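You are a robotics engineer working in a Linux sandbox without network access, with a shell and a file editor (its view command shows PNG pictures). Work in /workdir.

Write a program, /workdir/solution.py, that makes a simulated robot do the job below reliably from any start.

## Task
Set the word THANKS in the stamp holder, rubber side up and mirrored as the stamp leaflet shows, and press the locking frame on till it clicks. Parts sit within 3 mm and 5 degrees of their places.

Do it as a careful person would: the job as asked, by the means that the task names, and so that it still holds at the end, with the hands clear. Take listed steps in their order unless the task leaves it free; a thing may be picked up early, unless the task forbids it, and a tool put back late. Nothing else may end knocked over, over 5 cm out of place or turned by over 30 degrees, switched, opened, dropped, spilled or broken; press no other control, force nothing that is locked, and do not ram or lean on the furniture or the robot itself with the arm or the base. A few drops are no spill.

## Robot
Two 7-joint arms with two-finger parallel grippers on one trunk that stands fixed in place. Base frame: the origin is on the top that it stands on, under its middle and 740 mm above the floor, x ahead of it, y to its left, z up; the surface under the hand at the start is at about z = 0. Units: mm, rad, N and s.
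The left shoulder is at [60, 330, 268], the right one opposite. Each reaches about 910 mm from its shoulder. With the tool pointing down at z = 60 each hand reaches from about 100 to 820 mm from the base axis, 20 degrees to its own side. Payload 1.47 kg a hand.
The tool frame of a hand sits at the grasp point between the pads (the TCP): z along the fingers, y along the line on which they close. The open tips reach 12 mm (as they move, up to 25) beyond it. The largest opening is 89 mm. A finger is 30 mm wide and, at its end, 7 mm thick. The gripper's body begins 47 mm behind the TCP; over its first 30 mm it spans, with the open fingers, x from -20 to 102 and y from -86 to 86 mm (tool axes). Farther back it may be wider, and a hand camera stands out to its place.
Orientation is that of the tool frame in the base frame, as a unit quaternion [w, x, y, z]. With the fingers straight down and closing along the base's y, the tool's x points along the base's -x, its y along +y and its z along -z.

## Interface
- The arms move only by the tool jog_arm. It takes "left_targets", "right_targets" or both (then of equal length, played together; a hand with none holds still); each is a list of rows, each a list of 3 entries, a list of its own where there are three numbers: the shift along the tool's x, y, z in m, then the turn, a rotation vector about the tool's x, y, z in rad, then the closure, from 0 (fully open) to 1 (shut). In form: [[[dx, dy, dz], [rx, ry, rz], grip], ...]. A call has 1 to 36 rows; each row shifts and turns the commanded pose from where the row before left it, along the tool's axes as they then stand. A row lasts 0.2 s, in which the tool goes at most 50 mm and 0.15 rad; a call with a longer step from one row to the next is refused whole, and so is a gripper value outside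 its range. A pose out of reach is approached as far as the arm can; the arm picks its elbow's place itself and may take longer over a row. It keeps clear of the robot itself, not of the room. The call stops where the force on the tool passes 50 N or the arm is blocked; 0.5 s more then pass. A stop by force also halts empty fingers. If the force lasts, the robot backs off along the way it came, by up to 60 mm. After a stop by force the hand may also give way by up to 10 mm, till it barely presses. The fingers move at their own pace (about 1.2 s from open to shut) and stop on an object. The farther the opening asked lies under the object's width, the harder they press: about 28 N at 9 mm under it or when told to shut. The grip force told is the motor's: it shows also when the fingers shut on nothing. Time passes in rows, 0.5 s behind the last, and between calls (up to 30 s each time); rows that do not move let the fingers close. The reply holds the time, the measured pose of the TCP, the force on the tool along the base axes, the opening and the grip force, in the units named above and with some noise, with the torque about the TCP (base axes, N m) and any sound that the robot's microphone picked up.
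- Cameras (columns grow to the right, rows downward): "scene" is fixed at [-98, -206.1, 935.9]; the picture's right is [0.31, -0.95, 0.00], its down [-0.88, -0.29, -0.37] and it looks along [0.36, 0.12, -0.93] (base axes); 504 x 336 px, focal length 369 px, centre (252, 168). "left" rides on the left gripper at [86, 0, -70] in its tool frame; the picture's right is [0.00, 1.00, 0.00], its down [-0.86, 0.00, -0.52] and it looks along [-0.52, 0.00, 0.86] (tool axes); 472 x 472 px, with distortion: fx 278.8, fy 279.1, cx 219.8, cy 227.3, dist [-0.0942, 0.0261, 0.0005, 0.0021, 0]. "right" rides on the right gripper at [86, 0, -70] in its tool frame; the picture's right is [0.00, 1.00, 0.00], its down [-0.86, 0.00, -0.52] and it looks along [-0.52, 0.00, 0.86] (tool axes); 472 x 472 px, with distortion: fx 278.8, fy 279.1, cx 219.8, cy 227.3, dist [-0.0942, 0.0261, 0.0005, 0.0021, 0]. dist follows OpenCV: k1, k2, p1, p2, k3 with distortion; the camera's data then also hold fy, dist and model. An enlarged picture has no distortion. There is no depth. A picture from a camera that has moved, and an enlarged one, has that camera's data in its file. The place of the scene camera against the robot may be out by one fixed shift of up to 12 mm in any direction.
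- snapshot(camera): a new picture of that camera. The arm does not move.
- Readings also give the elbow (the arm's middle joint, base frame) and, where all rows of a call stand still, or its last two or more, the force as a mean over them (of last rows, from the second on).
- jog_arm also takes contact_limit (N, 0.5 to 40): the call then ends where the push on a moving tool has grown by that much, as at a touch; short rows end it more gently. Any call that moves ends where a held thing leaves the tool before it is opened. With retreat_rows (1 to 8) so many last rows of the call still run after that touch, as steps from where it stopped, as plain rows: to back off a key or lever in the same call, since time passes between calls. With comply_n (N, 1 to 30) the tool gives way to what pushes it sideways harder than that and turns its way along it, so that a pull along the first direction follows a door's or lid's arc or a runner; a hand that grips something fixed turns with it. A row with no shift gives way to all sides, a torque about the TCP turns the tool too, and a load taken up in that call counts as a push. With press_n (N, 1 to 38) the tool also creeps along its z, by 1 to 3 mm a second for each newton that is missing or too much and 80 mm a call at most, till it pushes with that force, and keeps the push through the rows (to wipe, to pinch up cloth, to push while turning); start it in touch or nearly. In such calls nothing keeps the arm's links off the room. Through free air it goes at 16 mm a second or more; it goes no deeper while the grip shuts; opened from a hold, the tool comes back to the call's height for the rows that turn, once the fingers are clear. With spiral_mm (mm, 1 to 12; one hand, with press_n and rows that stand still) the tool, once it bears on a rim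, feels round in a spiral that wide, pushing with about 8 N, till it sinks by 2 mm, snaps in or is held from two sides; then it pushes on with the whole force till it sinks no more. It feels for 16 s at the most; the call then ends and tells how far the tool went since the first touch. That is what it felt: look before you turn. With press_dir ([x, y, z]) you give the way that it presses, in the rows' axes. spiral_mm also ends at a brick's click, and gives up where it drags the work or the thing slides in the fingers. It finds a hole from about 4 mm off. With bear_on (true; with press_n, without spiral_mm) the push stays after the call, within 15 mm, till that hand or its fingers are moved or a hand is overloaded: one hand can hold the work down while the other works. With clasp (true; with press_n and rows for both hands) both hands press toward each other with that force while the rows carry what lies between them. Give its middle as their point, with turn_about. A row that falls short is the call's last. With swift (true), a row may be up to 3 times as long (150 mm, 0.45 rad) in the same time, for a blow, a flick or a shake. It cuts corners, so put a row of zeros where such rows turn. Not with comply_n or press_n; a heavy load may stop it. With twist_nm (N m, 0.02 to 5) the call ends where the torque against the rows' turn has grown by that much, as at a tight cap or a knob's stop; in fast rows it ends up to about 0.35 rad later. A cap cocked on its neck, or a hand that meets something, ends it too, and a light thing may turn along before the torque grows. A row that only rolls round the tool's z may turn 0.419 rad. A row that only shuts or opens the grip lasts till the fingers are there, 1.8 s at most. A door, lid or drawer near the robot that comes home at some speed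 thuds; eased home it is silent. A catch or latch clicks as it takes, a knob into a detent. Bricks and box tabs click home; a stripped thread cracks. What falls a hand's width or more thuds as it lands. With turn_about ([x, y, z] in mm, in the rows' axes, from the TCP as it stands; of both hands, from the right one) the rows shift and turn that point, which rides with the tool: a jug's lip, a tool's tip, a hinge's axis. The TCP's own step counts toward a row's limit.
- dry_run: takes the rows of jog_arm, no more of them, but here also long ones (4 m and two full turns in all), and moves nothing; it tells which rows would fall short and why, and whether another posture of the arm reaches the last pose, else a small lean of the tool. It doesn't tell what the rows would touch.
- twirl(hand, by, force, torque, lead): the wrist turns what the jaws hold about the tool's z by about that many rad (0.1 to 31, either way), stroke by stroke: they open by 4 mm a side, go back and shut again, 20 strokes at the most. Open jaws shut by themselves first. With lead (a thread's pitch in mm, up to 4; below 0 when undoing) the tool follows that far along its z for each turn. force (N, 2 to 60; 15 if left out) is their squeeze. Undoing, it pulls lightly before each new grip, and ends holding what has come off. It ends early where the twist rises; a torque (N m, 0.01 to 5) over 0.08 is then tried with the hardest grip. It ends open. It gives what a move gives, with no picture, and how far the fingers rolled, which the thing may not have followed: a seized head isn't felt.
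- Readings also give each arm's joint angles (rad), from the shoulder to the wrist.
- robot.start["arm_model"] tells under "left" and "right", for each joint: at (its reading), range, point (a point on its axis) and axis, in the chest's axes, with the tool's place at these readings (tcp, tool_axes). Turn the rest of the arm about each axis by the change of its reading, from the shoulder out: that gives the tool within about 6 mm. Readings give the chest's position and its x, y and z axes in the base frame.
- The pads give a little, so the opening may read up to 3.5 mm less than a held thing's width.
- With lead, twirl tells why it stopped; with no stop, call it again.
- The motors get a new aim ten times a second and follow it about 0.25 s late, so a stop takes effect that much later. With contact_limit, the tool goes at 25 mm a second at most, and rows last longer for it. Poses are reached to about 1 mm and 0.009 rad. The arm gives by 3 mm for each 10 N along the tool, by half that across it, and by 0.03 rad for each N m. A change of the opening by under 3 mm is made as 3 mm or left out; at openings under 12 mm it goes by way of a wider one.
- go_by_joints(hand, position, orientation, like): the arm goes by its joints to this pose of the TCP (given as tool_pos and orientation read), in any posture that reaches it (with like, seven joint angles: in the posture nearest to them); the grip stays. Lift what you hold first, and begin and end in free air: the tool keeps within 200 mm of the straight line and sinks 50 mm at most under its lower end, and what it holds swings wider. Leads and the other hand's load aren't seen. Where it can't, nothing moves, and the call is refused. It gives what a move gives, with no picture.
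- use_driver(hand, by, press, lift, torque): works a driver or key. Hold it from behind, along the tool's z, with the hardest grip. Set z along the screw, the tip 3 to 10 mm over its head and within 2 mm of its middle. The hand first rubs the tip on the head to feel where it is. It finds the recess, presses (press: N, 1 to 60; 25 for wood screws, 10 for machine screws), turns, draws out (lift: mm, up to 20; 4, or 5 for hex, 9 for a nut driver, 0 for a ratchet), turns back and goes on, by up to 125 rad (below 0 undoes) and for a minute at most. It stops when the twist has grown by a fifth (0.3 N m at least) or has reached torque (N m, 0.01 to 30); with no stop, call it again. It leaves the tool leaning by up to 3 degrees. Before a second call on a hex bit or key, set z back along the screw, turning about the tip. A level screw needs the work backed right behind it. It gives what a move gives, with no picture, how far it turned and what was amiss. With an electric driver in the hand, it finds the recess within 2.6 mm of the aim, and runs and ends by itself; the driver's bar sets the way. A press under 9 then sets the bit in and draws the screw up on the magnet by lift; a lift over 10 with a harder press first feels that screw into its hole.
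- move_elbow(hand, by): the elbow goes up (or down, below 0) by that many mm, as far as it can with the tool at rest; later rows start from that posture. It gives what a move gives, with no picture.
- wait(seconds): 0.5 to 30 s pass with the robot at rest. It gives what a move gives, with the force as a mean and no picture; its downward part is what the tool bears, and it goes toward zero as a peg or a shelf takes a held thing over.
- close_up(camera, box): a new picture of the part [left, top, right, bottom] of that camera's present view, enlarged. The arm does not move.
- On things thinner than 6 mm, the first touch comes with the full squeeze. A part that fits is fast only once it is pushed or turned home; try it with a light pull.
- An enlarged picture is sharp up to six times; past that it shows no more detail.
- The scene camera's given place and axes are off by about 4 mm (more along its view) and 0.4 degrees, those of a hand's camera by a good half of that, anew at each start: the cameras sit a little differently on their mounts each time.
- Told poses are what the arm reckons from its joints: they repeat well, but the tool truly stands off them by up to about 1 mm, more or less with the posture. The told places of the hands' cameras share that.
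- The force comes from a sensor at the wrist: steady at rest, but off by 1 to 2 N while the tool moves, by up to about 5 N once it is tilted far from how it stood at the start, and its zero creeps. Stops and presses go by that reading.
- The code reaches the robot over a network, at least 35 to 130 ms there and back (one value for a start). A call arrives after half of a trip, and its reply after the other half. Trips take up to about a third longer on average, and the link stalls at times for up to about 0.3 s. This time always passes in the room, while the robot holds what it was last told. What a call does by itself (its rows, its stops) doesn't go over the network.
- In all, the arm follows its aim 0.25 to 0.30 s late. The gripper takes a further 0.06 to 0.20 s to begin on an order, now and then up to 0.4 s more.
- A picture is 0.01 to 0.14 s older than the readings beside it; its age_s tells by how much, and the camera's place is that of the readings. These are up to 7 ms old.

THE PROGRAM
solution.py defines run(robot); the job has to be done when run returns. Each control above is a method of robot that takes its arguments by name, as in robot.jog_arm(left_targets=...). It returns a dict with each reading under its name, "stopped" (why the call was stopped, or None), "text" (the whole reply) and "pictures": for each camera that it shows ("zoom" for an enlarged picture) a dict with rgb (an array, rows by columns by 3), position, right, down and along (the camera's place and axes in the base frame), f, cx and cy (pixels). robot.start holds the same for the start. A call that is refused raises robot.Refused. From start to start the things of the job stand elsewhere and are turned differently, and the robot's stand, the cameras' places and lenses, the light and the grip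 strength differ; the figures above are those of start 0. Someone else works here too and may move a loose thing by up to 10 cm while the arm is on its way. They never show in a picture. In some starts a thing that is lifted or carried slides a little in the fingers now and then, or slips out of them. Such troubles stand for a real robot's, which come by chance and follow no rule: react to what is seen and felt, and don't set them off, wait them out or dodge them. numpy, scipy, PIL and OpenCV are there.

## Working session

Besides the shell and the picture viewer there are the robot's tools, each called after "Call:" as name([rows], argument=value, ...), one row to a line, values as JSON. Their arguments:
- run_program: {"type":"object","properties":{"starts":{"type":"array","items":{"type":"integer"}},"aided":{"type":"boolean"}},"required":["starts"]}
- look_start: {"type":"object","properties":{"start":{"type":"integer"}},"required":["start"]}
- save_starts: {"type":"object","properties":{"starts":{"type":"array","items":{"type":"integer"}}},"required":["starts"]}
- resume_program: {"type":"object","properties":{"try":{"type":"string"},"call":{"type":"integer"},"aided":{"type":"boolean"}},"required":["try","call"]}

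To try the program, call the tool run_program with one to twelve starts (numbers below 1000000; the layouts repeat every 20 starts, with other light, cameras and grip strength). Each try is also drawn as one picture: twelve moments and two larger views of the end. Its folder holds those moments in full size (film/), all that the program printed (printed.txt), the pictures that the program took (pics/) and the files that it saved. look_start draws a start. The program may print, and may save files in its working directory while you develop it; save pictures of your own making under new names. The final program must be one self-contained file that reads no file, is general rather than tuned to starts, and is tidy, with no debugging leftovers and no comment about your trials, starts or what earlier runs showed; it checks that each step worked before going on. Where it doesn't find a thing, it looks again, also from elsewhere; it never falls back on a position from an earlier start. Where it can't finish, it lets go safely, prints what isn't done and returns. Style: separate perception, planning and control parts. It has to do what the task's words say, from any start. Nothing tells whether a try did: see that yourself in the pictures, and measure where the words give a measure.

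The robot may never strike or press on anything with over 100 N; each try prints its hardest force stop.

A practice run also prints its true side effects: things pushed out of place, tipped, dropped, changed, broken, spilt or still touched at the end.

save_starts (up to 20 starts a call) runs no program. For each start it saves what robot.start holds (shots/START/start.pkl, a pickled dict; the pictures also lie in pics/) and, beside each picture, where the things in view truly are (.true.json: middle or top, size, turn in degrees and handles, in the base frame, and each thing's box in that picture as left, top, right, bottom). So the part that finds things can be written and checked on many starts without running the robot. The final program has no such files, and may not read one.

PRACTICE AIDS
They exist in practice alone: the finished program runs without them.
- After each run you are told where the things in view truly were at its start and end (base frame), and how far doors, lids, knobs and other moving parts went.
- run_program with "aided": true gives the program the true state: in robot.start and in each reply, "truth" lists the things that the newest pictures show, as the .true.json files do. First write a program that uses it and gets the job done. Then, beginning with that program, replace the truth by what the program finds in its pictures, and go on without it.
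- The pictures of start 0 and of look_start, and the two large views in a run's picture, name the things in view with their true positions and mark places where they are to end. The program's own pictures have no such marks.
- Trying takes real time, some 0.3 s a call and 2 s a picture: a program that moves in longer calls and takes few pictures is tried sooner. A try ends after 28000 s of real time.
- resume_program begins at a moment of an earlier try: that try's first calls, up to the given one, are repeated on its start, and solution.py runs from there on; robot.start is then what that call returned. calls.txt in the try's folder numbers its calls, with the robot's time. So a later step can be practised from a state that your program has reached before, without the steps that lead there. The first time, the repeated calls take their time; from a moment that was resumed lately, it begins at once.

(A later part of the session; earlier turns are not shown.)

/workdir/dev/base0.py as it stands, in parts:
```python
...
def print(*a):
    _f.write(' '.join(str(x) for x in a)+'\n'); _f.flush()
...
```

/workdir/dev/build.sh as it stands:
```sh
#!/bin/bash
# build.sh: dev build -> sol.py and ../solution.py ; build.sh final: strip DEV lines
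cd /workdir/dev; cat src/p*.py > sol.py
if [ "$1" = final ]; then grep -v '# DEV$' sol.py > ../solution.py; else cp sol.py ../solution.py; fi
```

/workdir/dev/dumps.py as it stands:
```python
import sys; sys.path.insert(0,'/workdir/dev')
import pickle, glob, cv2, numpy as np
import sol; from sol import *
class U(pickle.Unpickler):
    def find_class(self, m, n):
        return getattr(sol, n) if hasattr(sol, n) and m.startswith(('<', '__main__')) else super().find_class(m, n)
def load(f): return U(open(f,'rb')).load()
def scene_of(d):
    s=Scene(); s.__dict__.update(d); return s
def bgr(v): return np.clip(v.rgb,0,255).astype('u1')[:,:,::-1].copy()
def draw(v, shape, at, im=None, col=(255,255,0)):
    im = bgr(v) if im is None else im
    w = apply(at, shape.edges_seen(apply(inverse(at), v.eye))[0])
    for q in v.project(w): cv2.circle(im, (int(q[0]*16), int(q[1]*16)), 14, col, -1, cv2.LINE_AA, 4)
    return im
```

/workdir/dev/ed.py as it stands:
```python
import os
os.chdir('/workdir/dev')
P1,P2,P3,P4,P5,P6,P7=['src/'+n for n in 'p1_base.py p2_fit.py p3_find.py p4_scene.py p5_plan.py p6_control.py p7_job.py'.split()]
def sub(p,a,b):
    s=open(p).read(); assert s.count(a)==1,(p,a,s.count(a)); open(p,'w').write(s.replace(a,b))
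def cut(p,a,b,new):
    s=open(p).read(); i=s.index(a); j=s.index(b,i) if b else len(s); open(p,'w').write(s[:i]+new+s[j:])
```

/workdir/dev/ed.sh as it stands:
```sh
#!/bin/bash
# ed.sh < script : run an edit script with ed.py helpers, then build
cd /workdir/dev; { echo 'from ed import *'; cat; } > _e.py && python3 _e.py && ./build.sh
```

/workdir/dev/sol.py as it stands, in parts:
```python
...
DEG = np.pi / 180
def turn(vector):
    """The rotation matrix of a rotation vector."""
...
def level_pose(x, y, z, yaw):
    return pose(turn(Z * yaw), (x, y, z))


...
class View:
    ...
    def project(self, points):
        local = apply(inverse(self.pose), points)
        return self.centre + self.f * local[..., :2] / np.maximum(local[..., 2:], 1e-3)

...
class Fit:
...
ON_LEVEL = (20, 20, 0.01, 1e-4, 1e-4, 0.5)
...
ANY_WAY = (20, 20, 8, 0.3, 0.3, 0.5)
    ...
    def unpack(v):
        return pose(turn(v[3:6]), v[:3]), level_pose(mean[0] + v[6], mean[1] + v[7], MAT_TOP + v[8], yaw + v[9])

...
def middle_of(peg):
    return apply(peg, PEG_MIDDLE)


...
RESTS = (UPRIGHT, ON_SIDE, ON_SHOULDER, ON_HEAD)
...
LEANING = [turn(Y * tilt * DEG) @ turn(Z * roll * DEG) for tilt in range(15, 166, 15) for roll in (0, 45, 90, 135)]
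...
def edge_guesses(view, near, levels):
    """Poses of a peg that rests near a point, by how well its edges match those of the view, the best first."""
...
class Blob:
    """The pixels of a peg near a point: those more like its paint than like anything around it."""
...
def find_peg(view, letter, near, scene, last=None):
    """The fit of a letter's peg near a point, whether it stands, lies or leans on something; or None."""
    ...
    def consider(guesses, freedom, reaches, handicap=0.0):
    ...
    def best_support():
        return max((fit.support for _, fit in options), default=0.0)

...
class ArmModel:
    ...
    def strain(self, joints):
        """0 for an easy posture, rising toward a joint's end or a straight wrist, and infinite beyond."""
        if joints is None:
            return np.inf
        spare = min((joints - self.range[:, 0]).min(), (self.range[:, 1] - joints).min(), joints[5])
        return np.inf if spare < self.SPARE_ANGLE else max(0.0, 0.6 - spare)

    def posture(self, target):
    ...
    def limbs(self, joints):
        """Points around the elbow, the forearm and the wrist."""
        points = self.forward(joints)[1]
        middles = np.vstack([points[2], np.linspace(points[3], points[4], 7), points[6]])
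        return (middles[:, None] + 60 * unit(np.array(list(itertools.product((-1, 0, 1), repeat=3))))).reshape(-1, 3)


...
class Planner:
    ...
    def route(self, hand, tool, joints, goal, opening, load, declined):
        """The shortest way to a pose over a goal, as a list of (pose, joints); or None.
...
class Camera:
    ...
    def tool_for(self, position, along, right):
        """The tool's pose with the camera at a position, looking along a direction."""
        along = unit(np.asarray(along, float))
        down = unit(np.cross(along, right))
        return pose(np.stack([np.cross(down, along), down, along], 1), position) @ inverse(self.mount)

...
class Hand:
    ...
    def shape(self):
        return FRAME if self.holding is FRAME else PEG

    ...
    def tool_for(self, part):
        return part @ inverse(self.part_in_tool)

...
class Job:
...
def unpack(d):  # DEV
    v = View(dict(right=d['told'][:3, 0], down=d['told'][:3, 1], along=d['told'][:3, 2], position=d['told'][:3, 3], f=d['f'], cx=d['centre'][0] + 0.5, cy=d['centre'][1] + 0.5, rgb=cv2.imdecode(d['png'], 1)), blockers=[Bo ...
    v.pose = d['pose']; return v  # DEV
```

Call:
run_program(starts=[42,45,47,48,53,56], aided=true)

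```text
start 42: the program ran to its end; ended at 1203 s after 963 calls; force stops 0; side effects: none; picture: runs/034_start42/film.png
truly, at the start (base frame, mm): pink letter peg middle [238.0, 131.0, 28.0], turned -51.0 degrees; yellow letter peg middle [424.0, -136.0, 28.0], turned 131.0 degrees; green letter peg middle [174.0, -141.0, 11.0], turned -112.0 degrees; blue letter peg middle [240.0, 27.0, 28.0], turned -30.0 degrees; orange letter peg middle [177.0, -7.0, 10.0], turned -78.0 degrees; purple letter peg middle [223.0, -95.0, 28.0], turned -51.0 degrees; locking frame middle [395.0, 0.0, 18.0], turned -88.0 degrees; stamp leaflet middle [567.0, -59.0, 133.0], turned -91.0 degrees; stamp holder middle [309.0, 0.0, 21.0], turned -90.0 degrees; stamp project board middle [327.0, 0.0, 14.0], turned -90.0 degrees
truly, at the end (base frame, mm): pink letter peg middle [310.0, -55.0, 38.0], turned -90.0 degrees; yellow letter peg middle [310.0, -32.0, 38.0], turned 90.0 degrees; green letter peg middle [310.0, -9.0, 38.0], turned -90.0 degrees; blue letter peg middle [310.0, 14.0, 38.0], turned 90.0 degrees; orange letter peg middle [310.0, 37.0, 38.0], turned -90.0 degrees; purple letter peg middle [310.0, 60.0, 38.0], turned -90.0 degrees; locking frame middle [310.0, 2.0, 30.0], turned -90.0 degrees; red twine spool middle [677.0, -530.0, 40.0], turned 90.0 degrees
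the fingers shut to 0.0 mm
DROP H over ([311.0, -17.0, 50.0], 19)
dropped
DROP A way ([270.0, 28.0, 20.0], 90)
dropped
DROP K way ([311.0, 49.0, 50.0], 0)
dropped
DROP K way ([304.0, 47.0, 50.0], 0)
dropped
DROP K way ([344.0, 109.0, 21.0], 98)
dropped
DROP K here ([236.0, 137.0, 28.0], 0)
dropped
The word is set and the frame has clicked on.

start 45: the program ran to its end; ended at 790 s after 670 calls; force stops 0; side effects: none; picture: runs/034_start45/film.png
truly, at the start (base frame, mm): pink letter peg middle [255.0, -87.0, 28.0], turned 171.0 degrees; yellow letter peg middle [396.0, -191.0, 28.0], turned -16.0 degrees; green letter peg middle [223.0, 64.0, 28.0], turned -82.0 degrees; blue letter peg middle [221.0, -35.0, 28.0], turned 32.0 degrees; orange letter peg middle [344.0, 73.0, 28.0], turned 2.0 degrees; purple letter peg middle [266.0, -163.0, 28.0], turned 55.0 degrees; locking frame middle [395.0, -50.0, 18.0], turned -88.0 degrees; stamp leaflet middle [580.0, -12.0, 133.0], turned -86.0 degrees; stamp holder middle [309.0, -50.0, 21.0], turned -90.0 degrees; stamp project board middle [327.0, -50.0, 14.0], turned -90.0 degrees
truly, at the end (base frame, mm): pink letter peg middle [309.0, -108.0, 38.0], turned -90.0 degrees; yellow letter peg middle [309.0, -85.0, 38.0], turned 90.0 degrees; green letter peg middle [239.0, 73.0, 28.0], turned -60.0 degrees; blue letter peg middle [221.0, -35.0, 28.0], turned 32.0 degrees; orange letter peg middle [344.0, 73.0, 28.0], turned 2.0 degrees; purple letter peg middle [266.0, -163.0, 28.0], turned 55.0 degrees; locking frame middle [395.0, -50.0, 18.0], turned -88.0 degrees; red twine spool middle [677.0, -580.0, 40.0], turned 90.0 degrees
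DROP T over ([391.0, -74.0, 35.0], 57)
dropped
DROP T over ([301.0, -106.0, 50.0], 0)
dropped
DROP A way ([198.0, 38.0, 15.0], 110)
dropped
the part slipped out of the fingers
DROP A way ([329.0, 244.0, 10.0], 90)
dropped
DROP A here ([426.0, 108.0, 21.0], 98)
dropped
DROP A way ([417.0, 62.0, 20.0], 90)
dropped
Not done: these letters are not set: A, N, K, S.
Not done: the frame has not clicked on.

start 47: the program ran to its end; ended at 1362 s after 1150 calls; force stops 0; side effects: none; picture: runs/034_start47/film.png
truly, at the start (base frame, mm): pink letter peg middle [270.0, 173.0, 28.0], turned -62.0 degrees; yellow letter peg middle [333.0, -173.0, 28.0], turned 109.0 degrees; green letter peg middle [70.0, 63.0, 11.0], turned -105.0 degrees; blue letter peg middle [129.0, 152.0, 28.0], turned 24.0 degrees; orange letter peg middle [65.0, -51.0, 11.0], turned 132.0 degrees; purple letter peg middle [142.0, -110.0, 28.0], turned -14.0 degrees; locking frame middle [305.0, -29.0, 18.0], turned -108.0 degrees; stamp leaflet middle [489.0, -46.0, 133.0], turned -87.0 degrees; stamp holder middle [209.0, 0.0, 21.0], turned -90.0 degrees; stamp project board middle [227.0, 0.0, 14.0], turned -90.0 degrees
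truly, at the end (base frame, mm): pink letter peg middle [210.0, -56.0, 38.0], turned -90.0 degrees; yellow letter peg middle [210.0, -33.0, 38.0], turned -90.0 degrees; green letter peg middle [210.0, -10.0, 38.0], turned -90.0 degrees; blue letter peg middle [210.0, 13.0, 38.0], turned 90.0 degrees; orange letter peg middle [209.0, 36.0, 38.0], turned -90.0 degrees; purple letter peg middle [209.0, 60.0, 38.0], turned 90.0 degrees; locking frame middle [209.0, 1.0, 30.0], turned -90.0 degrees; red twine spool middle [577.0, -530.0, 40.0], turned 90.0 degrees
DROP T way ([273.0, 10.0, 21.0], 98)
dropped
DROP T way ([301.0, 73.0, 20.0], 90)
dropped
the right arm was stopped on its way: stopped (right hand): the held thing left the tool; the commanded pose is now the measured one
DROP T way ([166.0, 16.0, 28.0], 0)
dropped
DROP H way ([251.0, -42.0, 20.0], 90)
dropped
DROP H over ([223.0, -12.0, 43.0], 98)
dropped
DROP H way ([230.0, 171.0, 21.0], 98)
dropped
the right arm was stopped on its way: stopped (right hand): the held thing left the tool; the commanded pose is now the measured one
The word is set and the frame has clicked on.

start 48: the program ran to its end; ended at 1259 s after 1139 calls; force stops 0; side effects: none; picture: runs/034_start48/film.png
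truly, at the start (base frame, mm): pink letter peg middle [217.0, 92.0, 28.0], turned 82.0 degrees; yellow letter peg middle [347.0, -319.0, 18.0], turned -150.0 degrees; green letter peg middle [324.0, 89.0, 28.0], turned 147.0 degrees; blue letter peg middle [170.0, -85.0, 10.0], turned -92.0 degrees; orange letter peg middle [168.0, -158.0, 11.0], turned 98.0 degrees; purple letter peg middle [249.0, -19.0, 28.0], turned -160.0 degrees; locking frame middle [383.0, -40.0, 18.0], turned 91.0 degrees; stamp leaflet middle [567.0, -53.0, 133.0], turned -92.0 degrees; stamp holder middle [309.0, -50.0, 21.0], turned -90.0 degrees; stamp project board middle [327.0, -50.0, 14.0], turned -90.0 degrees; purple scrapbook album middle [617.0, 525.0, 48.0], turned -95.0 degrees
truly, at the end (base frame, mm): pink letter peg middle [310.0, -106.0, 38.0], turned -90.0 degrees; yellow letter peg middle [310.0, -83.0, 38.0], turned 90.0 degrees; green letter peg middle [310.0, -61.0, 38.0], turned -90.0 degrees; blue letter peg middle [310.0, -37.0, 38.0], turned 90.0 degrees; orange letter peg middle [310.0, -13.0, 38.0], turned -90.0 degrees; purple letter peg middle [310.0, 10.0, 38.0], turned -90.0 degrees; locking frame middle [310.0, -49.0, 30.0], turned 90.0 degrees
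DROP H way ([368.0, -218.0, 20.0], 90)
dropped
DROP H way ([351.0, 26.0, 33.0], 63)
dropped
the H was not found
the H was not found
the H was not found
the H was not found
DROP A way ([322.0, 24.0, 50.0], 0)
dropped
DROP A here ([328.0, 16.0, 50.0], 0)
dropped
DROP A over ([315.0, -56.0, 50.0], 0)
dropped
DROP A over ([305.0, -59.0, 50.0], 0)
dropped
the right arm was stopped on its way: stopped (right hand): the held thing left the tool; the commanded pose is now the measured one
The word is set and the frame has clicked on.

start 53: the program ran to its end; ended at 1133 s after 957 calls; force stops 0; side effects: none; picture: runs/034_start53/film.png
truly, at the start (base frame, mm): pink letter peg middle [248.0, 244.0, 28.0], turned 177.0 degrees; yellow letter peg middle [437.0, -126.0, 28.0], turned 102.0 degrees; green letter peg middle [165.0, -38.0, 10.0], turned 57.0 degrees; blue letter peg middle [250.0, 70.0, 28.0], turned 84.0 degrees; orange letter peg middle [252.0, -31.0, 28.0], turned 164.0 degrees; purple letter peg middle [184.0, 168.0, 10.0], turned -56.0 degrees; locking frame middle [395.0, 50.0, 18.0], turned -88.0 degrees; stamp leaflet middle [585.0, 72.0, 133.0], turned -96.0 degrees; stamp holder middle [309.0, 50.0, 21.0], turned -90.0 degrees; stamp project board middle [327.0, 50.0, 14.0], turned -90.0 degrees; purple scrapbook album middle [617.0, 625.0, 48.0], turned -95.0 degrees; grey scrapbook album middle [617.0, 625.0, 16.0], turned -87.0 degrees
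truly, at the end (base frame, mm): pink letter peg middle [311.0, -6.0, 38.0], turned -90.0 degrees; yellow letter peg middle [310.0, 17.0, 38.0], turned 90.0 degrees; green letter peg middle [310.0, 40.0, 38.0], turned -90.0 degrees; blue letter peg middle [310.0, 63.0, 38.0], turned 90.0 degrees; orange letter peg middle [310.0, 86.0, 38.0], turned -90.0 degrees; purple letter peg middle [310.0, 110.0, 38.0], turned -90.0 degrees; locking frame middle [310.0, 52.0, 30.0], turned -90.0 degrees; red twine spool middle [677.0, -480.0, 40.0], turned 90.0 degrees
DROP N way ([227.0, 78.0, 21.0], 98)
dropped
DROP N over ([312.0, 86.0, 42.0], 90)
dropped
DROP N here ([394.0, 191.0, 28.0], 0)
dropped
DROP K way ([237.0, 21.0, 20.0], 90)
dropped
DROP K way ([355.0, 117.0, 28.0], 62)
dropped
the K is no longer where it was
DROP K way ([353.0, -21.0, 21.0], 98)
dropped
The word is set and the frame has clicked on.

start 56: the program ran to its end; ended at 544 s after 455 calls; force stops 0; side effects: none; picture: runs/034_start56/film.png
truly, at the start (base frame, mm): pink letter peg middle [223.0, -55.0, 28.0], turned 93.0 degrees; yellow letter peg middle [408.0, -190.0, 28.0], turned 174.0 degrees; green letter peg middle [259.0, -19.0, 28.0], turned -4.0 degrees; blue letter peg middle [243.0, 139.0, 28.0], turned -145.0 degrees; orange letter peg middle [312.0, 108.0, 28.0], turned -81.0 degrees; purple letter peg middle [229.0, 46.0, 28.0], turned -55.0 degrees; locking frame middle [395.0, -50.0, 18.0], turned -88.0 degrees; stamp holder middle [309.0, -50.0, 21.0], turned -90.0 degrees; stamp project board middle [327.0, -50.0, 14.0], turned -90.0 degrees; stamp leaflet middle [590.0, 22.0, 133.0], turned -90.0 degrees
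truly, at the end (base frame, mm): pink letter peg middle [386.0, 103.0, 28.0], turned -140.0 degrees; yellow letter peg middle [408.0, -190.0, 28.0], turned 174.0 degrees; green letter peg middle [260.0, -21.0, 28.0], turned -1.0 degrees; blue letter peg middle [243.0, 139.0, 28.0], turned -145.0 degrees; orange letter peg middle [312.0, 108.0, 28.0], turned -81.0 degrees; purple letter peg middle [227.0, 50.0, 28.0], turned -59.0 degrees; locking frame middle [395.0, -50.0, 18.0], turned -88.0 degrees; red twine spool middle [677.0, -580.0, 40.0], turned 90.0 degrees
DROP T over ([315.0, -117.0, 50.0], 0)
dropped
DROP T over ([314.0, -115.0, 43.0], 68)
dropped
the right wrist would have to turn too far
DROP T way ([190.0, 16.0, 11.0], 98)
dropped
DROP T over ([309.0, -113.0, 41.0], 63)
dropped
DROP T over ([314.0, -108.0, 38.0], 64)
dropped
Not done: these letters are not set: T, H, A, N, K, S.
Not done: the frame has not clicked on.
```

```bash
cd /workdir/runs; grep -n "DROP\|MISHAP\|^hover\|set down\|PLUNGE\|^survey\|no route" 034_start56/log.txt | cut -c1-150; echo; grep -n "DROP\|MISHAP\|^hover\|set down\|PLUNGE\|no route" 034_start45/log.txt | cut -c1-150 | tail -22; echo; awk '/DROP H way \(\[351/{f=1} /DROP A/{f=0} f' 034_start48/log.txt | grep "peg H\|MISHAP\|^hover\|^survey" | cut -c1-150 | head -50
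```

```text
38:survey {'T': array([224., -54.,  28.]), 'H': array([ 409., -189.,   28.]), 'A': array([260., -18.,  28.]), 'N': array([244., 140.,  28.]), 'K': arr
42:hover T insert right tip [ 1.5  0.  16.8] tool z [-0.  0. -1.] [224.19 -54.76  10.  ] [0.82 0.  ] 0.86
54:DROP T over ([315.0, -117.0, 50.0], 0)
55:MISHAP dropped
70:survey {'H': array([ 409., -189.,   28.]), 'A': array([260., -18.,  28.]), 'N': array([244., 140.,  28.]), 'K': array([313., 108.,  28.]), 'S': arr
74:hover T insert right tip [ 1.5  0.  16.8] tool z [-0. -0. -1.] [ 316.17 -115.72   33.  ] [0.87 0.  ] 0.92
86:DROP T over ([314.0, -115.0, 43.0], 68)
87:MISHAP dropped
102:survey {'H': array([ 408., -189.,   28.]), 'A': array([260., -18.,  28.]), 'N': array([244., 139.,  28.]), 'K': array([313., 108.,  28.]), 'S': ar
107:hover T stand right tip [-0.92 -0.   29.39] tool z [-0.39 -0.05 -0.92] [ 306.05 -101.49   36.2 ] [0.81 0.01] 0.86
117:set down stand [182.32  92.6    3.21]
120:MISHAP the right wrist would have to turn too far
134:survey {'H': array([ 408., -189.,   28.]), 'A': array([260., -18.,  28.]), 'N': array([244., 139.,  28.]), 'K': array([313., 108.,  28.]), 'S': ar
137:set down stand [182.33  92.61   3.22]
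150:hover T insert right tip [ 4.5  0.  16.8] tool z [-0.  0. -1.] [185.1   91.68  -0.  ] [2.92 0.01] 0.89
163:DROP T way ([190.0, 16.0, 11.0], 98)
164:MISHAP dropped
179:survey {'H': array([ 408., -189.,   28.]), 'A': array([260., -20.,  28.]), 'N': array([244., 139.,  28.]), 'K': array([313., 108.,  28.]), 'S': ar
184:hover T stand right tip [-0.    1.25 16.5 ] tool z [ 0.3   0.07 -0.95] [207.36  21.14  13.49] [0.3 0. ] 0.92
201:no route right [405.7  271.89  76.82] [ 1.35 -0.5   0.04  2.19 -0.28  1.33 -1.94]
210:set down stand [392.16 101.18  13.73]
222:hover T insert right tip [ 1.58  0.   16.93] tool z [ 0.08  0.03 -1.  ] [390.5  104.47  10.  ] [3.68 0.  ] 0.88
234:DROP T over ([309.0, -113.0, 41.0], 63)
235:MISHAP dropped
250:survey {'H': array([ 408., -189.,   28.]), 'A': array([261., -20.,  28.]), 'N': array([244., 139.,  28.]), 'K': array([313., 108.,  28.]), 'S': ar
254:hover T stand right tip [ 4.8   0.   30.46] tool z [ 0.02 -0.01 -1.  ] [309.97 -96.49  32.46] [0.58 0.03] 1.00
264:set down stand [396.83  91.28  13.15]
275:hover T insert right tip [ 1.5  0.  16.8] tool z [-0.  0. -1.] [397.59  90.25  10.  ] [1.28 0.  ] 0.83
287:DROP T over ([314.0, -108.0, 38.0], 64)
288:MISHAP dropped
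303:survey {'H': array([ 408., -189.,   28.]), 'A': array([260., -20.,  28.]), 'N': array([244., 139.,  28.]), 'K': array([313., 108.,  28.]), 'S': ar
307:hover T stand right tip [-0.    3.32 18.29] tool z [-0.15 -0.   -0.99] [ 298.29 -107.37   29.48] [0.53 0.  ] 0.91
317:set down drop [390.48 100.23  13.72]

247:MISHAP the part slipped out of the fingers
266:hover A stand right tip [-0.    3.29 17.13] tool z [ 0.32 -0.22 -0.92] [200.96  51.86  13.49] [0.53 0.  ] 0.86
277:set down stand [254.76 285.24   3.72]
288:hover A insert right tip [-4.5 -0.  24.8] tool z [-0. -0. -1.] [257.79 283.61  -0.  ] [3.44 0.  ] 0.92
300:DROP A way ([329.0, 244.0, 10.0], 90)
301:MISHAP dropped
320:hover A stand right tip [ 0.18  0.   31.34] tool z [-0.09 -0.01 -1.  ] [310.51 241.34  10.  ] [1.96 0.  ] 0.90
331:set down stand [403.23 100.75  13.11]
342:hover A insert right tip [-4.5 -0.  24.8] tool z [-0. -0. -1.] [402.55 101.52  10.  ] [1.03 0.01] 0.85
353:DROP A here ([426.0, 108.0, 21.0], 98)
354:MISHAP dropped
373:hover A lay right tip [-0.   -0.58 19.51] tool z [ 0.11  0.04 -0.99] [408.57 101.69  23.49] [1.39 0.  ] 0.90
384:set down lay [226.67  85.5   23.49]
397:hover A stand right tip [-0.    0.6  13.23] tool z [-0.3   0.36 -0.88] [226.4   85.2   23.49] [0.4 0. ] 0.78
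408:set down stand [402.46 100.21  13.71]
419:hover A insert right tip [-4.5 -0.  24.8] tool z [-0. -0. -1.] [399.08 104.27  10.  ] [5.28 0.01] 0.85
431:DROP A way ([417.0, 62.0, 20.0], 90)
432:MISHAP dropped
452:hover A stand right tip [ 0.18  0.   31.34] tool z [ 0.04 -0.08 -1.  ] [424.06  46.91  20.  ] [1.88 0.  ] 0.90
469:set down stand [403.25 100.76  13.09]
482:hover A insert right tip [-4.5 -0.  24.8] tool z [-0. -0. -1.] [402.68 102.79  10.  ] [2.11 0.  ] 0.87
491:set down drop [238.  72.  10.]

MISHAP dropped
  peg H []
survey {'A': array([324.,  89.,  28.]), 'N': array([169., -85.,  10.]), 'K': array([ 168., -159.,   11.]), 'S': array([249., -19.,  28.])} [308.8  -50
  peg H [(np.float64(0.75), 0.45, 89)]
survey {'A': array([324.,  89.,  28.]), 'N': array([169., -85.,  10.]), 'K': array([ 168., -159.,   11.]), 'S': array([249., -19.,  28.])} [308.8  -50
survey {'A': array([324.,  89.,  28.]), 'N': array([169., -85.,  10.]), 'K': array([ 168., -159.,   11.]), 'S': array([249., -19.,  28.])} [308.8  -50
MISHAP the H was not found
  peg H [(np.float64(0.66), 0.41, 89)]
survey {'A': array([324.,  89.,  28.]), 'N': array([169., -86.,  10.]), 'K': array([ 168., -159.,   11.]), 'S': array([249., -19.,  28.])} [308.53 -50
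  peg H [(np.float64(0.7), 0.45, 89)]
survey {'A': array([324.,  89.,  28.]), 'N': array([169., -86.,  10.]), 'K': array([ 168., -159.,   11.]), 'S': array([249., -19.,  28.])} [308.53 -50
survey {'A': array([324.,  89.,  28.]), 'N': array([169., -86.,  10.]), 'K': array([ 168., -159.,   11.]), 'S': array([249., -19.,  28.])} [308.53 -50
MISHAP the H was not found
  peg H []
survey {'A': array([324.,  89.,  28.]), 'N': array([169., -85.,  10.]), 'K': array([ 168., -158.,   11.]), 'S': array([249., -19.,  28.])} [308.8  -50
  peg H [(np.float64(0.73), 0.46, 89)]
survey {'A': array([324.,  89.,  28.]), 'N': array([169., -85.,  10.]), 'K': array([ 168., -158.,   11.]), 'S': array([249., -19.,  28.])} [308.8  -50
survey {'A': array([324.,  89.,  28.]), 'N': array([169., -85.,  10.]), 'K': array([ 168., -158.,   11.]), 'S': array([249., -19.,  28.])} [308.8  -50
MISHAP the H was not found
  peg H []
survey {'A': array([324.,  89.,  28.]), 'N': array([169., -85.,  10.]), 'K': array([ 168., -159.,   11.]), 'S': array([249., -19.,  28.])} [308.77 -50
  peg H [(np.float64(0.59), 0.45, 129)]
survey {'A': array([324.,  89.,  28.]), 'N': array([169., -85.,  10.]), 'K': array([ 168., -159.,   11.]), 'S': array([249., -19.,  28.])} [308.77 -50
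survey {'A': array([324.,  89.,  28.]), 'N': array([169., -85.,  10.]), 'K': array([ 168., -159.,   11.]), 'S': array([249., -19.,  28.])} [308.77 -50
MISHAP the H was not found
  peg H [(np.float64(1.19), 0.63, 59), (np.float64(1.13), 0.49, 71), (np.float64(1.11), 0.5, 71)]
survey {'A': array([324.,  89.,  28.]), 'N': array([170., -85.,  10.]), 'K': array([ 168., -158.,   11.]), 'S': array([249., -19.,  28.]), 'H': array(
  peg H []
survey {'A': array([324.,  89.,  28.]), 'N': array([170., -85.,  10.]), 'K': array([ 168., -158.,   11.]), 'S': array([249., -19.,  28.]), 'H': array(
survey {'A': array([324.,  89.,  28.]), 'N': array([170., -85.,  10.]), 'K': array([ 168., -158.,   11.]), 'S': array([249., -19.,  28.]), 'H': array(
  peg H [(np.float64(0.98), 0.73, 60), (np.float64(0.76), 0.59, 56), (np.float64(0.71), 0.49, 56)]
hover H stand right tip [ 7.62  0.   28.99] tool z [-0.01  0.   -1.  ] [335.43  25.57  25.2 ] [3.47 0.02] 0.73
  peg H [(np.float64(1.81), 0.91, 0), (np.float64(1.81), 0.91, 0), (np.float64(1.81), 0.91, 0)]
hover H insert right tip [ 4.5  0.  24.8] tool z [ 0.  0. -1.] [243.35  67.79  10.  ] [1.32 0.  ] 0.91
hover A insert right tip [-4.5 -0.  24.8] tool z [ 0. -0. -1.] [323.47  89.49  10.  ] [0.92 0.01] 0.87
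```

```bash
cd /workdir/dev; cat > /tmp/t.py <<'E'
import sys; sys.path.insert(0,'/workdir/dev')
from dumps import *
sol.note=print
ims=[];ms=[]
for f in sorted(glob.glob('/workdir/runs/034_start48/peg*.pkl')):
    d, letter, point, sc = load(f)
    if letter!='H' or np.linalg.norm(point[:2]-(351,26))>40: continue
    print(f)
    v=unpack(d); sc=scene_of(sc)
    b=Blob(v,letter,point)
    im=bgr(v); c=v.project(point).astype(int); s=im.shape[0]//4
    ims.append(cv2.resize(im[c[1]-s:c[1]+s,c[0]-s:c[0]+s],(380,380))); m=cv2.resize(np.dstack([np.uint8(255*b.mask)]*3),im.shape[1::-1]); ms.append(cv2.resize(m[c[1]-s:c[1]+s,c[0]-s:c[0]+s],(380,380)))
k=[0,1,2,-1]
cv2.imwrite('/tmp/m.png',np.vstack([np.hstack([ims[i] for i in k]),np.hstack([ms[i] for i in k])]))
E
timeout 120 python3 /tmp/t.py
```

```text
/workdir/runs/034_start48/peg022.pkl
/workdir/runs/034_start48/peg027.pkl
/workdir/runs/034_start48/peg028.pkl
/workdir/runs/034_start48/peg033.pkl
/workdir/runs/034_start48/peg034.pkl
/workdir/runs/034_start48/peg039.pkl
/workdir/runs/034_start48/peg040.pkl
/workdir/runs/034_start48/peg045.pkl
/workdir/runs/034_start48/peg046.pkl
/workdir/runs/034_start48/peg051.pkl
/workdir/runs/034_start48/peg052.pkl
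```

View /tmp/m.png

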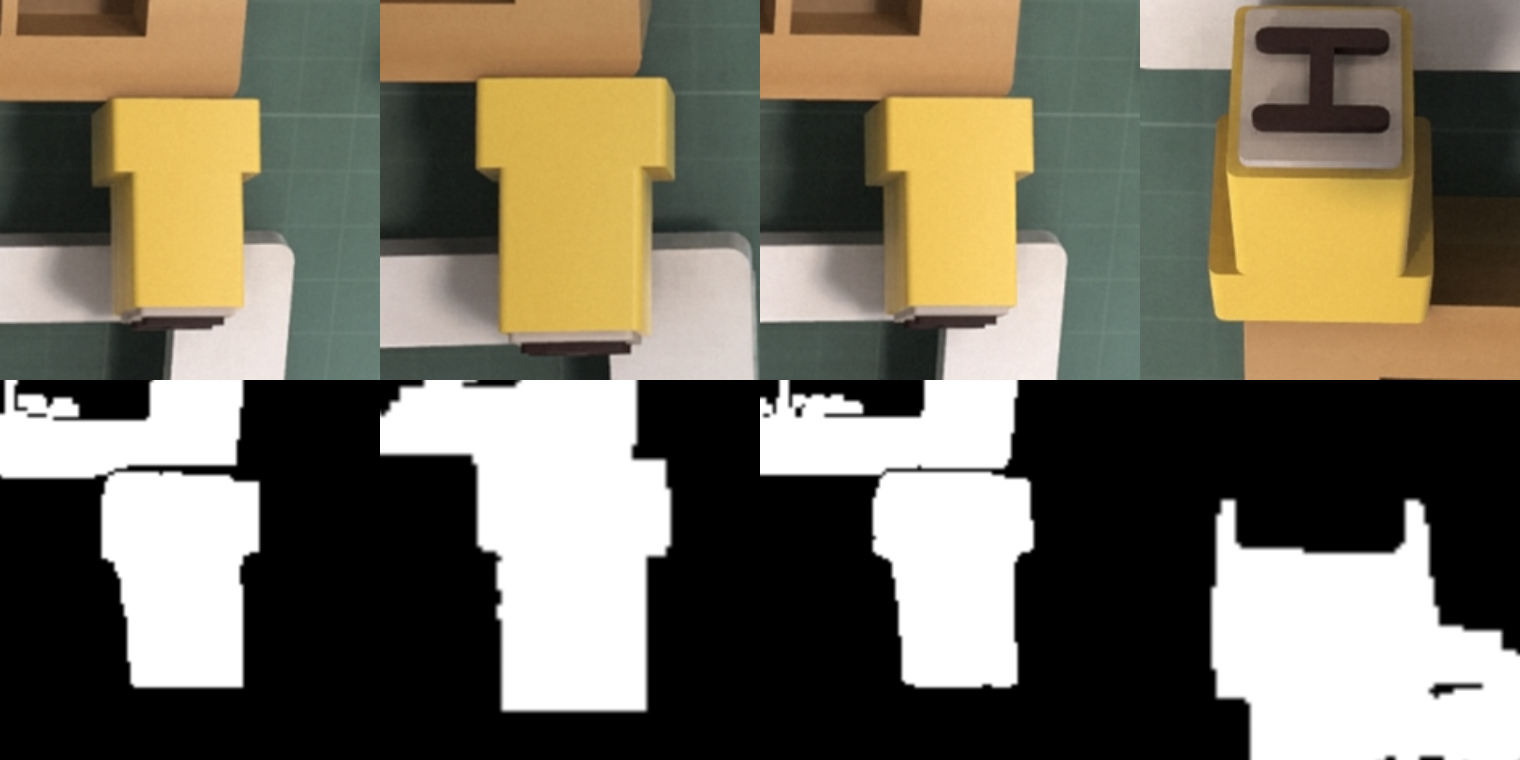

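```bash
cd /workdir/dev; ./ed.sh <<'E'
sub(P3, """    brightest = view.smooth.max(-1)
    saturation = np.hypot(a, b) * np.interp(brightest, (175, 200), (1, 1.8))  # highlights are washed out
    return np.clip(3 - 3 * off, 0, 1) * np.clip((saturation - pale) / (full - pale), 0, 1) * np.clip((brightest - 20) / 15, 0, 1)
""", """    saturation = np.hypot(a, b) * np.interp(view.smooth[..., 1], (168, 192), (1, 1.8))  # highlights are washed out
    bright = np.clip((view.smooth.max(-1) - 20) / 15, 0, 1)
    return np.clip(3 - 3 * off, 0, 1) * np.clip((saturation - pale) / (full - pale), 0, 1) * bright
""")
sub(P3, "def edge_guesses(view, near, levels):", "def edge_guesses(view, near, rests, levels):")
sub(P3, "itertools.product(levels, RESTS, np.arange(0, 360, 9) * DEG)", "itertools.product(levels, rests, np.arange(0, 360, 9) * DEG)")
sub(P3, """    if best_support() < 0.7 and blob.mask.any():
        consider(list(filter(blob.bears_paint, edge_guesses(view, near, levels)[:40]))[:12], ON_LEVEL, (2, 1.2, 0.6))
    if best_rating() < 1.45 and best_support() < 0.82 and len(levels) > 1:
        consider(standing + blob.guesses(LEANING, [np.mean(levels)])[:24], ANY_WAY, (3, 2, 1.2, 0.8, 0.5), 0.15)
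""", """    if best_support() < 0.7:
        consider(by_edges(RESTS, levels), ON_LEVEL, (2, 1.2, 0.6))
    if best_rating() < 1.45 and best_support() < 0.82 and len(levels) > 1:
        consider(standing + blob.guesses(LEANING, [np.mean(levels)])[:24], ANY_WAY, (3, 2, 1.2, 0.8, 0.5), 0.15)
    if best_support() < 0.7:
        consider(by_edges(LEANING, [np.mean(levels)]), ANY_WAY, (2, 1.2, 0.8, 0.5), 0.15)
""")
sub(P3, """    def best_rating():
""", """    def by_edges(rests, heights):
        guesses = edge_guesses(view, near, rests, heights) if blob.lead.max() > 0.9 and blob.mask.any() else []
        return list(filter(blob.bears_paint, guesses[:50]))[:14]

    def best_rating():
""")
sub(P7, "STEPS_PER_PART = 30", "STEPS_PER_PART = 70")
E
cat > /tmp/t2.py <<'E'
import sys; sys.path.insert(0,'/workdir/dev')
from dumps import *
import time
sol.note=print
for f in sorted(glob.glob('/workdir/runs/034_start48/peg*.pkl'))+['/workdir/runs/033_start24/peg%03d.pkl'%k for k in (42,47,48)]:
    d, letter, point, sc = load(f)
    if letter!='H' or np.linalg.norm(point[:2]-(351,26))>40 and '034' in f: continue
    t=time.time(); fit=find_peg(unpack(d),letter,point,scene_of(sc)); print(f[-10:], fit and middle_of(fit.pose).round(), round(time.time()-t,1))
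E
OMP_NUM_THREADS=1 timeout 300 python3 /tmp/t2.py
```

```text
  peg H [(np.float64(1.4), 0.72, 62), (np.float64(1.24), 0.67, 108), (np.float64(1.15), 0.59, 59)]
peg022.pkl [351.  25.  34.] 9.8
  peg H [(np.float64(1.1), 0.71, 70), (np.float64(0.95), 0.45, 89), (np.float64(0.94), 0.52, 57)]
peg027.pkl [345.  27.  46.] 23.3
  peg H [(np.float64(1.22), 0.65, 59), (np.float64(1.21), 0.55, 116), (np.float64(1.19), 0.62, 67)]
peg028.pkl [350.  24.  38.] 23.8
  peg H [(np.float64(0.99), 0.56, 70), (np.float64(0.96), 0.45, 89), (np.float64(0.92), 0.58, 70)]
peg033.pkl [349.  26.  35.] 23.1
  peg H [(np.float64(1.39), 0.7, 62), (np.float64(1.38), 0.69, 62), (np.float64(1.33), 0.68, 70)]
peg034.pkl [351.  25.  34.] 23.5
  peg H [(np.float64(1.19), 0.77, 69), (np.float64(0.98), 0.46, 89), (np.float64(0.94), 0.54, 58)]
peg039.pkl [345.  27.  47.] 21.1
  peg H [(np.float64(1.44), 0.74, 62), (np.float64(1.36), 0.69, 70), (np.float64(1.2), 0.57, 71)]
peg040.pkl [351.  25.  34.] 21.7
  peg H [(np.float64(1.18), 0.74, 63), (np.float64(0.9), 0.56, 70), (np.float64(0.9), 0.55, 58)]
peg045.pkl [351.  25.  33.] 19.2
  peg H [(np.float64(1.24), 0.64, 60), (np.float64(1.21), 0.64, 70), (np.float64(1.2), 0.65, 108)]
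peg046.pkl [351.  25.  36.] 18.6
  peg H [(np.float64(1.09), 0.69, 70), (np.float64(1.04), 0.6, 70), (np.float64(0.96), 0.53, 58)]
peg051.pkl [345.  27.  46.] 16.8
  peg H [(np.float64(1.48), 0.95, 62), (np.float64(0.92), 0.54, 75), (np.float64(0.74), 0.51, 88)]
peg052.pkl [351.  26.  34.] 19.4
  peg H [(np.float64(1.71), 0.85, 97), (np.float64(1.67), 0.8, 97), (np.float64(1.26), 0.41, 97)]
peg042.pkl [312. 320.  11.] 1.8
  peg H [(np.float64(1.7), 0.86, 97), (np.float64(1.59), 0.75, 97), (np.float64(1.27), 0.44, 97)]
peg047.pkl [312. 321.  11.] 2.0
  peg H [(np.float64(1.23), 0.81, 97)]
peg048.pkl [313. 321.  11.] 1.5
```

```bash
cd /workdir/dev; cat > t_view.py <<'E'
from dumps import *
import pickle, types
np.set_printoptions(precision=2, suppress=True, linewidth=200)
sol.note=lambda *a: None
def job_for(k):
    st=pickle.load(open('/workdir/shots/%d/start.pkl'%k,'rb'))
    return Job(types.SimpleNamespace(start=st))
job=job_for(0); hand=job.worker
if __name__=='__main__':
    cands=list(Job.VIEWPOINTS)+[((x,y,z),(385,y2,0)) for x in (200,230,260,290) for y,y2 in ((-180,-200),(-230,-260),(-290,-300)) for z in (300,350,400)]
    for position, point in cands:
        goal=hand.camera.tool_for(position, np.subtract(point, position), Y)
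        j=hand.model.posture(goal)
        print(position, point, goal[:3,3].round(), j, hand.model.strain(j), j is not None and hand.model.limbs(j).max(0).round(), j is not None and hand.model.limbs(j)[:,1].min().round())
E
timeout 100 python3 t_view.py
```

```text
(185, -70, 470) (385, -10, 0) [260. -59. 389.] [ 0.81 -0.44 -0.    2.01  0.17  1.6  -2.38] 0.0 [341. -14. 694.] -481.0
(200, -220, 450) (385, -130, 0) [ 273. -202.  369.] [ 0.34 -0.7  -0.    2.23  0.2   1.7  -2.87] inf [ 357. -165.  677.] -453.0
(200, 60, 400) (350, 140, 0) [271.  78. 317.] [ 0.98 -0.1  -0.    1.92  0.25  1.3  -2.31] 0.0 [359. 115. 625.] -414.0
(270, -290, 400) (400, -260, 0) [ 337. -283.  312.] [ 0.1  -0.49 -0.    2.23  0.08  1.62 -3.08] inf [ 431. -232.  629.] -403.0
(280, 170, 300) (370, 300, 0) [343. 209. 218.] [ 0.95  0.39 -0.    1.63  0.49  1.05 -2.58] 0.13030879894929626 [443. 220. 599.] -300.0
(200, -180, 300) (385, -200, 0) [ 286. -187.  231.] [ 0.6  -0.71 -0.    2.64 -0.05  1.24 -2.49] 0.07739787843061963 [ 345. -119.  584.] -499.0
(200, -180, 350) (385, -200, 0) [ 281. -186.  275.] [ 0.58 -0.69 -0.    2.49 -0.01  1.42 -2.53] 0.07931136489159474 [ 350. -120.  588.] -493.0
(200, -180, 400) (385, -200, 0) [ 277. -186.  321.] [ 0.57 -0.65 -0.    2.33  0.02  1.58 -2.56] 0.10347916736916962 [ 353. -120.  634.] -485.0
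(200, -230, 300) (385, -260, 0) [ 286. -240.  231.] [ 0.45 -0.82 -0.    2.69 -0.07  1.29 -2.63] 0.1767236128691282 [ 345. -169.  567.] -483.0
(200, -230, 350) (385, -260, 0) [ 281. -239.  275.] [ 0.43 -0.78 -0.    2.53 -0.04  1.46 -2.67] 0.21703073204713685 [ 350. -169.  587.] -476.0
(200, -230, 400) (385, -260, 0) [ 277. -238.  321.] [ 0.42 -0.73 -0.    2.37 -0.01  1.63 -2.7 ] 0.2427553695875847 [ 353. -169.  635.] -469.0
(200, -290, 300) (385, -300, 0) [ 286. -294.  231.] [ 0.19 -0.91 -0.    2.74 -0.03  1.31 -2.93] inf [ 345. -230.  549.] -433.0
(200, -290, 350) (385, -300, 0) [ 281. -294.  275.] [ 0.18 -0.86 -0.    2.58 -0.01  1.48 -2.95] inf [ 350. -230.  586.] -430.0
(200, -290, 400) (385, -300, 0) [ 277. -293.  321.] [ 0.17 -0.8  -0.    2.41 -0.    1.64 -2.96] inf [ 353. -230.  634.] -426.0
(230, -180, 300) (385, -200, 0) [ 311. -187.  224.] [ 0.53 -0.56 -0.    2.55 -0.01  1.24 -2.58] 0.1271927814573618 [ 380. -119.  604.] -469.0
(230, -180, 350) (385, -200, 0) [ 306. -186.  270.] [ 0.51 -0.55 -0.    2.4   0.02  1.42 -2.61] 0.15718730001450598 [ 385. -120.  605.] -466.0
(230, -180, 400) (385, -200, 0) [ 302. -186.  316.] [ 0.5  -0.53 -0.    2.25  0.05  1.59 -2.63] 0.17324881887636223 [ 388. -120.  632.] -461.0
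(230, -230, 300) (385, -260, 0) [ 311. -240.  225.] [ 0.38 -0.65 -0.    2.6  -0.05  1.28 -2.7 ] 0.24491828571902896 [ 380. -169.  594.] -456.0
(230, -230, 350) (385, -260, 0) [ 306. -239.  270.] [ 0.37 -0.63 -0.    2.45 -0.02  1.46 -2.73] 0.27771667396812905 [ 385. -169.  596.] -453.0
(230, -230, 400) (385, -260, 0) [ 302. -238.  316.] [ 0.36 -0.6  -0.    2.3   0.    1.62 -2.75] 0.29767922990263596 [ 388. -169.  633.] -448.0
(230, -290, 300) (385, -300, 0) [ 311. -294.  224.] [ 0.16 -0.72 -0.    2.65 -0.02  1.28 -2.97] inf [ 380. -230.  583.] -421.0
(230, -290, 350) (385, -300, 0) [ 306. -294.  269.] [ 0.15 -0.69 -0.    2.5  -0.    1.47 -2.98] inf [ 385. -230.  587.] -419.0
(230, -290, 400) (385, -300, 0) [ 302. -293.  316.] [ 0.15 -0.65 -0.    2.33  0.    1.63 -2.99] inf [ 388. -230.  632.] -416.0
(260, -180, 300) (385, -200, 0) [ 334. -187.  218.] [ 0.47 -0.41 -0.    2.45  0.02  1.26 -2.66] 0.20090191850018424 [ 416. -119.  618.] -443.0
(260, -180, 350) (385, -200, 0) [ 330. -186.  264.] [ 0.46 -0.41 -0.    2.31  0.04  1.44 -2.68] 0.22095981840060863 [ 419. -119.  617.] -442.0
(260, -180, 400) (385, -200, 0) [ 326. -186.  311.] [ 0.44 -0.4  -0.    2.16  0.06  1.61 -2.68] 0.2299943806418402 [ 422. -120.  629.] -439.0
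(260, -230, 300) (385, -260, 0) [ 334. -240.  218.] [ 0.34 -0.48 -0.    2.5  -0.03  1.29 -2.75] 0.30037985065908523 [ 416. -169.  612.] -435.0
(260, -230, 350) (385, -260, 0) [ 330. -239.  264.] [ 0.33 -0.48 -0.    2.36 -0.    1.47 -2.78] 0.3264036475169857 [ 419. -169.  612.] -433.0
(260, -230, 400) (385, -260, 0) [ 326. -238.  312.] [ 0.32 -0.46 -0.    2.21  0.02  1.64 -2.8 ] 0.341462994703697 [ 422. -169.  629.] -431.0
(260, -290, 300) (385, -300, 0) [ 334. -294.  218.] [ 0.14 -0.54 -0.    2.54 -0.01  1.29 -2.99] inf [ 416. -230.  606.] -411.0
(260, -290, 350) (385, -300, 0) [ 330. -294.  264.] [ 0.13 -0.53 -0.    2.4   0.    1.47 -3.  ] inf [ 419. -230.  607.] -410.0
(260, -290, 400) (385, -300, 0) [ 326. -293.  311.] [ 0.13 -0.51 -0.    2.25  0.01  1.64 -3.  ] inf [ 422. -230.  629.] -409.0
(290, -180, 300) (385, -200, 0) [ 357. -187.  212.] [ 0.42 -0.26 -0.    2.33  0.05  1.31 -2.72] 0.2616844877027201 [ 452. -119.  625.] -421.0
(290, -180, 350) (385, -200, 0) [ 353. -187.  259.] [ 0.41 -0.27 -0.    2.2   0.06  1.49 -2.73] 0.2731450973403188 [ 454. -119.  624.] -422.0
(290, -180, 400) (385, -200, 0) [ 350. -186.  307.] [ 0.4  -0.27 -0.    2.06  0.08  1.65 -2.73] 0.27621184390020115 [ 455. -120.  624.] -421.0
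(290, -230, 300) (385, -260, 0) [ 357. -241.  212.] [ 0.3  -0.32 -0.    2.38 -0.01  1.33 -2.8 ] 0.3462897848647194 [ 452. -168.  623.] -417.0
(290, -230, 350) (385, -260, 0) [ 353. -239.  259.] [ 0.29 -0.33 -0.    2.25  0.01  1.51 -2.82] 0.3662006046491756 [ 454. -169.  622.] -417.0
(290, -230, 400) (385, -260, 0) [ 350. -238.  307.] [ 0.29 -0.32 -0.    2.11  0.03  1.67 -2.83] 0.3770059592071727 [ 455. -169.  625.] -416.0
(290, -290, 300) (385, -300, 0) [ 357. -294.  212.] [ 0.12 -0.37 -0.    2.42  0.    1.32 -3.01] inf [ 452. -230.  620.] -403.0
(290, -290, 350) (385, -300, 0) [ 353. -294.  259.] [ 0.12 -0.38 -0.    2.29  0.01  1.5  -3.02] inf [ 454. -230.  620.] -403.0
(290, -290, 400) (385, -300, 0) [ 350. -293.  307.] [ 0.11 -0.37 -0.    2.15  0.01  1.67 -3.02] inf [ 455. -230.  625.] -402.0
```

```bash
cd /workdir/dev; cat > /tmp/t.py <<'E'
import sys; sys.path.insert(0,'/workdir/dev')
from t_view import *
sc=job.scene; sc.board=level_pose(227,0,0,-np.pi/2); sc.leaflet=level_pose(390,-40,0,-np.pi/2)
start=hand.camera.tool_for((185,-70,470),(200,60,-470),Y); j0=hand.model.posture(start)
for position, point, yaw in [((200,-200,400),(385,-240,0),0),((200,-220,420),(360,-220,0),-25),((250,-290,340),(380,-280,0),-30),((230,-260,330),(300,-300,0),-35),
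      ((190,60,330),(130,30,0),-90),((200,100,330),(130,60,0),-90),((190,-60,330),(130,-100,0),-90),((190,0,360),(140,-30,0),-90),((190,0,360),(140,0,0),-60),((180,0,380),(160,0,0),-45),((180,-20,380),(200,0,0),0),((200,-150,350),(150,-200,0),-60)]:
    goal=hand.camera.tool_for(position, np.subtract(point, position), turn(Z*yaw*DEG)@Y)
    j=hand.model.posture(goal)
    r=job.planner.route('right',start,j0,goal,89,np.zeros((0,3)),[])
    print(position, point, yaw, goal[:3,3].round(), goal[:3,2], j, round(hand.model.strain(j),2), r and len(r))
E
timeout 100 python3 /tmp/t.py
```

```text
(200, -200, 400) (385, -240, 0) 0 [ 277. -210.  321.] [-0.11 -0.08 -0.99] [ 0.52 -0.68 -0.    2.34 -0.01  1.61 -2.58] 0.13 2
(200, -220, 420) (360, -220, 0) -25 [ 268. -236.  334.] [-0.14  0.21 -0.97] [ 0.18 -0.8  -0.    2.39  0.23  1.65 -2.59] 0.13 2
(250, -290, 340) (380, -280, 0) -30 [ 317. -305.  253.] [-0.12  0.27 -0.96] [-0.13 -0.65 -0.    2.53  0.25  1.42 -2.9 ] inf 3
(230, -260, 330) (300, -300, 0) -35 [ 280. -294.  237.] [-0.23  0.19 -0.95] [-0.03 -0.69 -0.    2.58  0.18  1.49 -2.61] 0.15 3
(190, 60, 330) (130, 30, 0) -90 [171.  14. 231.] [-0.15  0.44 -0.89] [ 1.1  -0.62 -0.    2.71  0.5   0.77 -0.72] 0.15 2
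(200, 100, 330) (130, 60, 0) -90 [178.  51. 233.] [-0.18  0.41 -0.89] [ 1.13 -0.45 -0.    2.57  0.5   0.76 -0.7 ] 0.01 2
(190, -60, 330) (130, -100, 0) -90 [ 171. -109.  233.] [-0.15  0.41 -0.9 ] [ 0.75 -1.09 -0.    2.89  0.45  1.19 -0.9 ] 0.34 2
(190, 0, 360) (140, -30, 0) -90 [175. -45. 260.] [-0.12  0.44 -0.89] [ 0.96 -0.89 -0.    2.77  0.43  0.99 -0.76] 0.21 2
(190, 0, 360) (140, 0, 0) -60 [193. -32. 254.] [-0.38  0.44 -0.81] [ 0.76 -0.6  -0.    2.61  0.68  1.19 -1.59] 0.05 2
(180, 0, 380) (160, 0, 0) -45 [200. -27. 274.] [-0.41  0.36 -0.84] [ 0.76 -0.52 -0.    2.47  0.6   1.3  -1.79] 0.0 2
(180, -20, 380) (200, 0, 0) 0 [222. -15. 278.] [-0.47  0.04 -0.88] [ 0.83 -0.21 -0.    2.13  0.39  1.53 -2.4 ] 0.0 2
(200, -150, 350) (150, -200, 0) -60 [ 203. -197.  250.] [-0.38  0.33 -0.87] [ 0.21 -0.83 -0.    2.67  0.41  1.63 -1.87] 0.11 2
```

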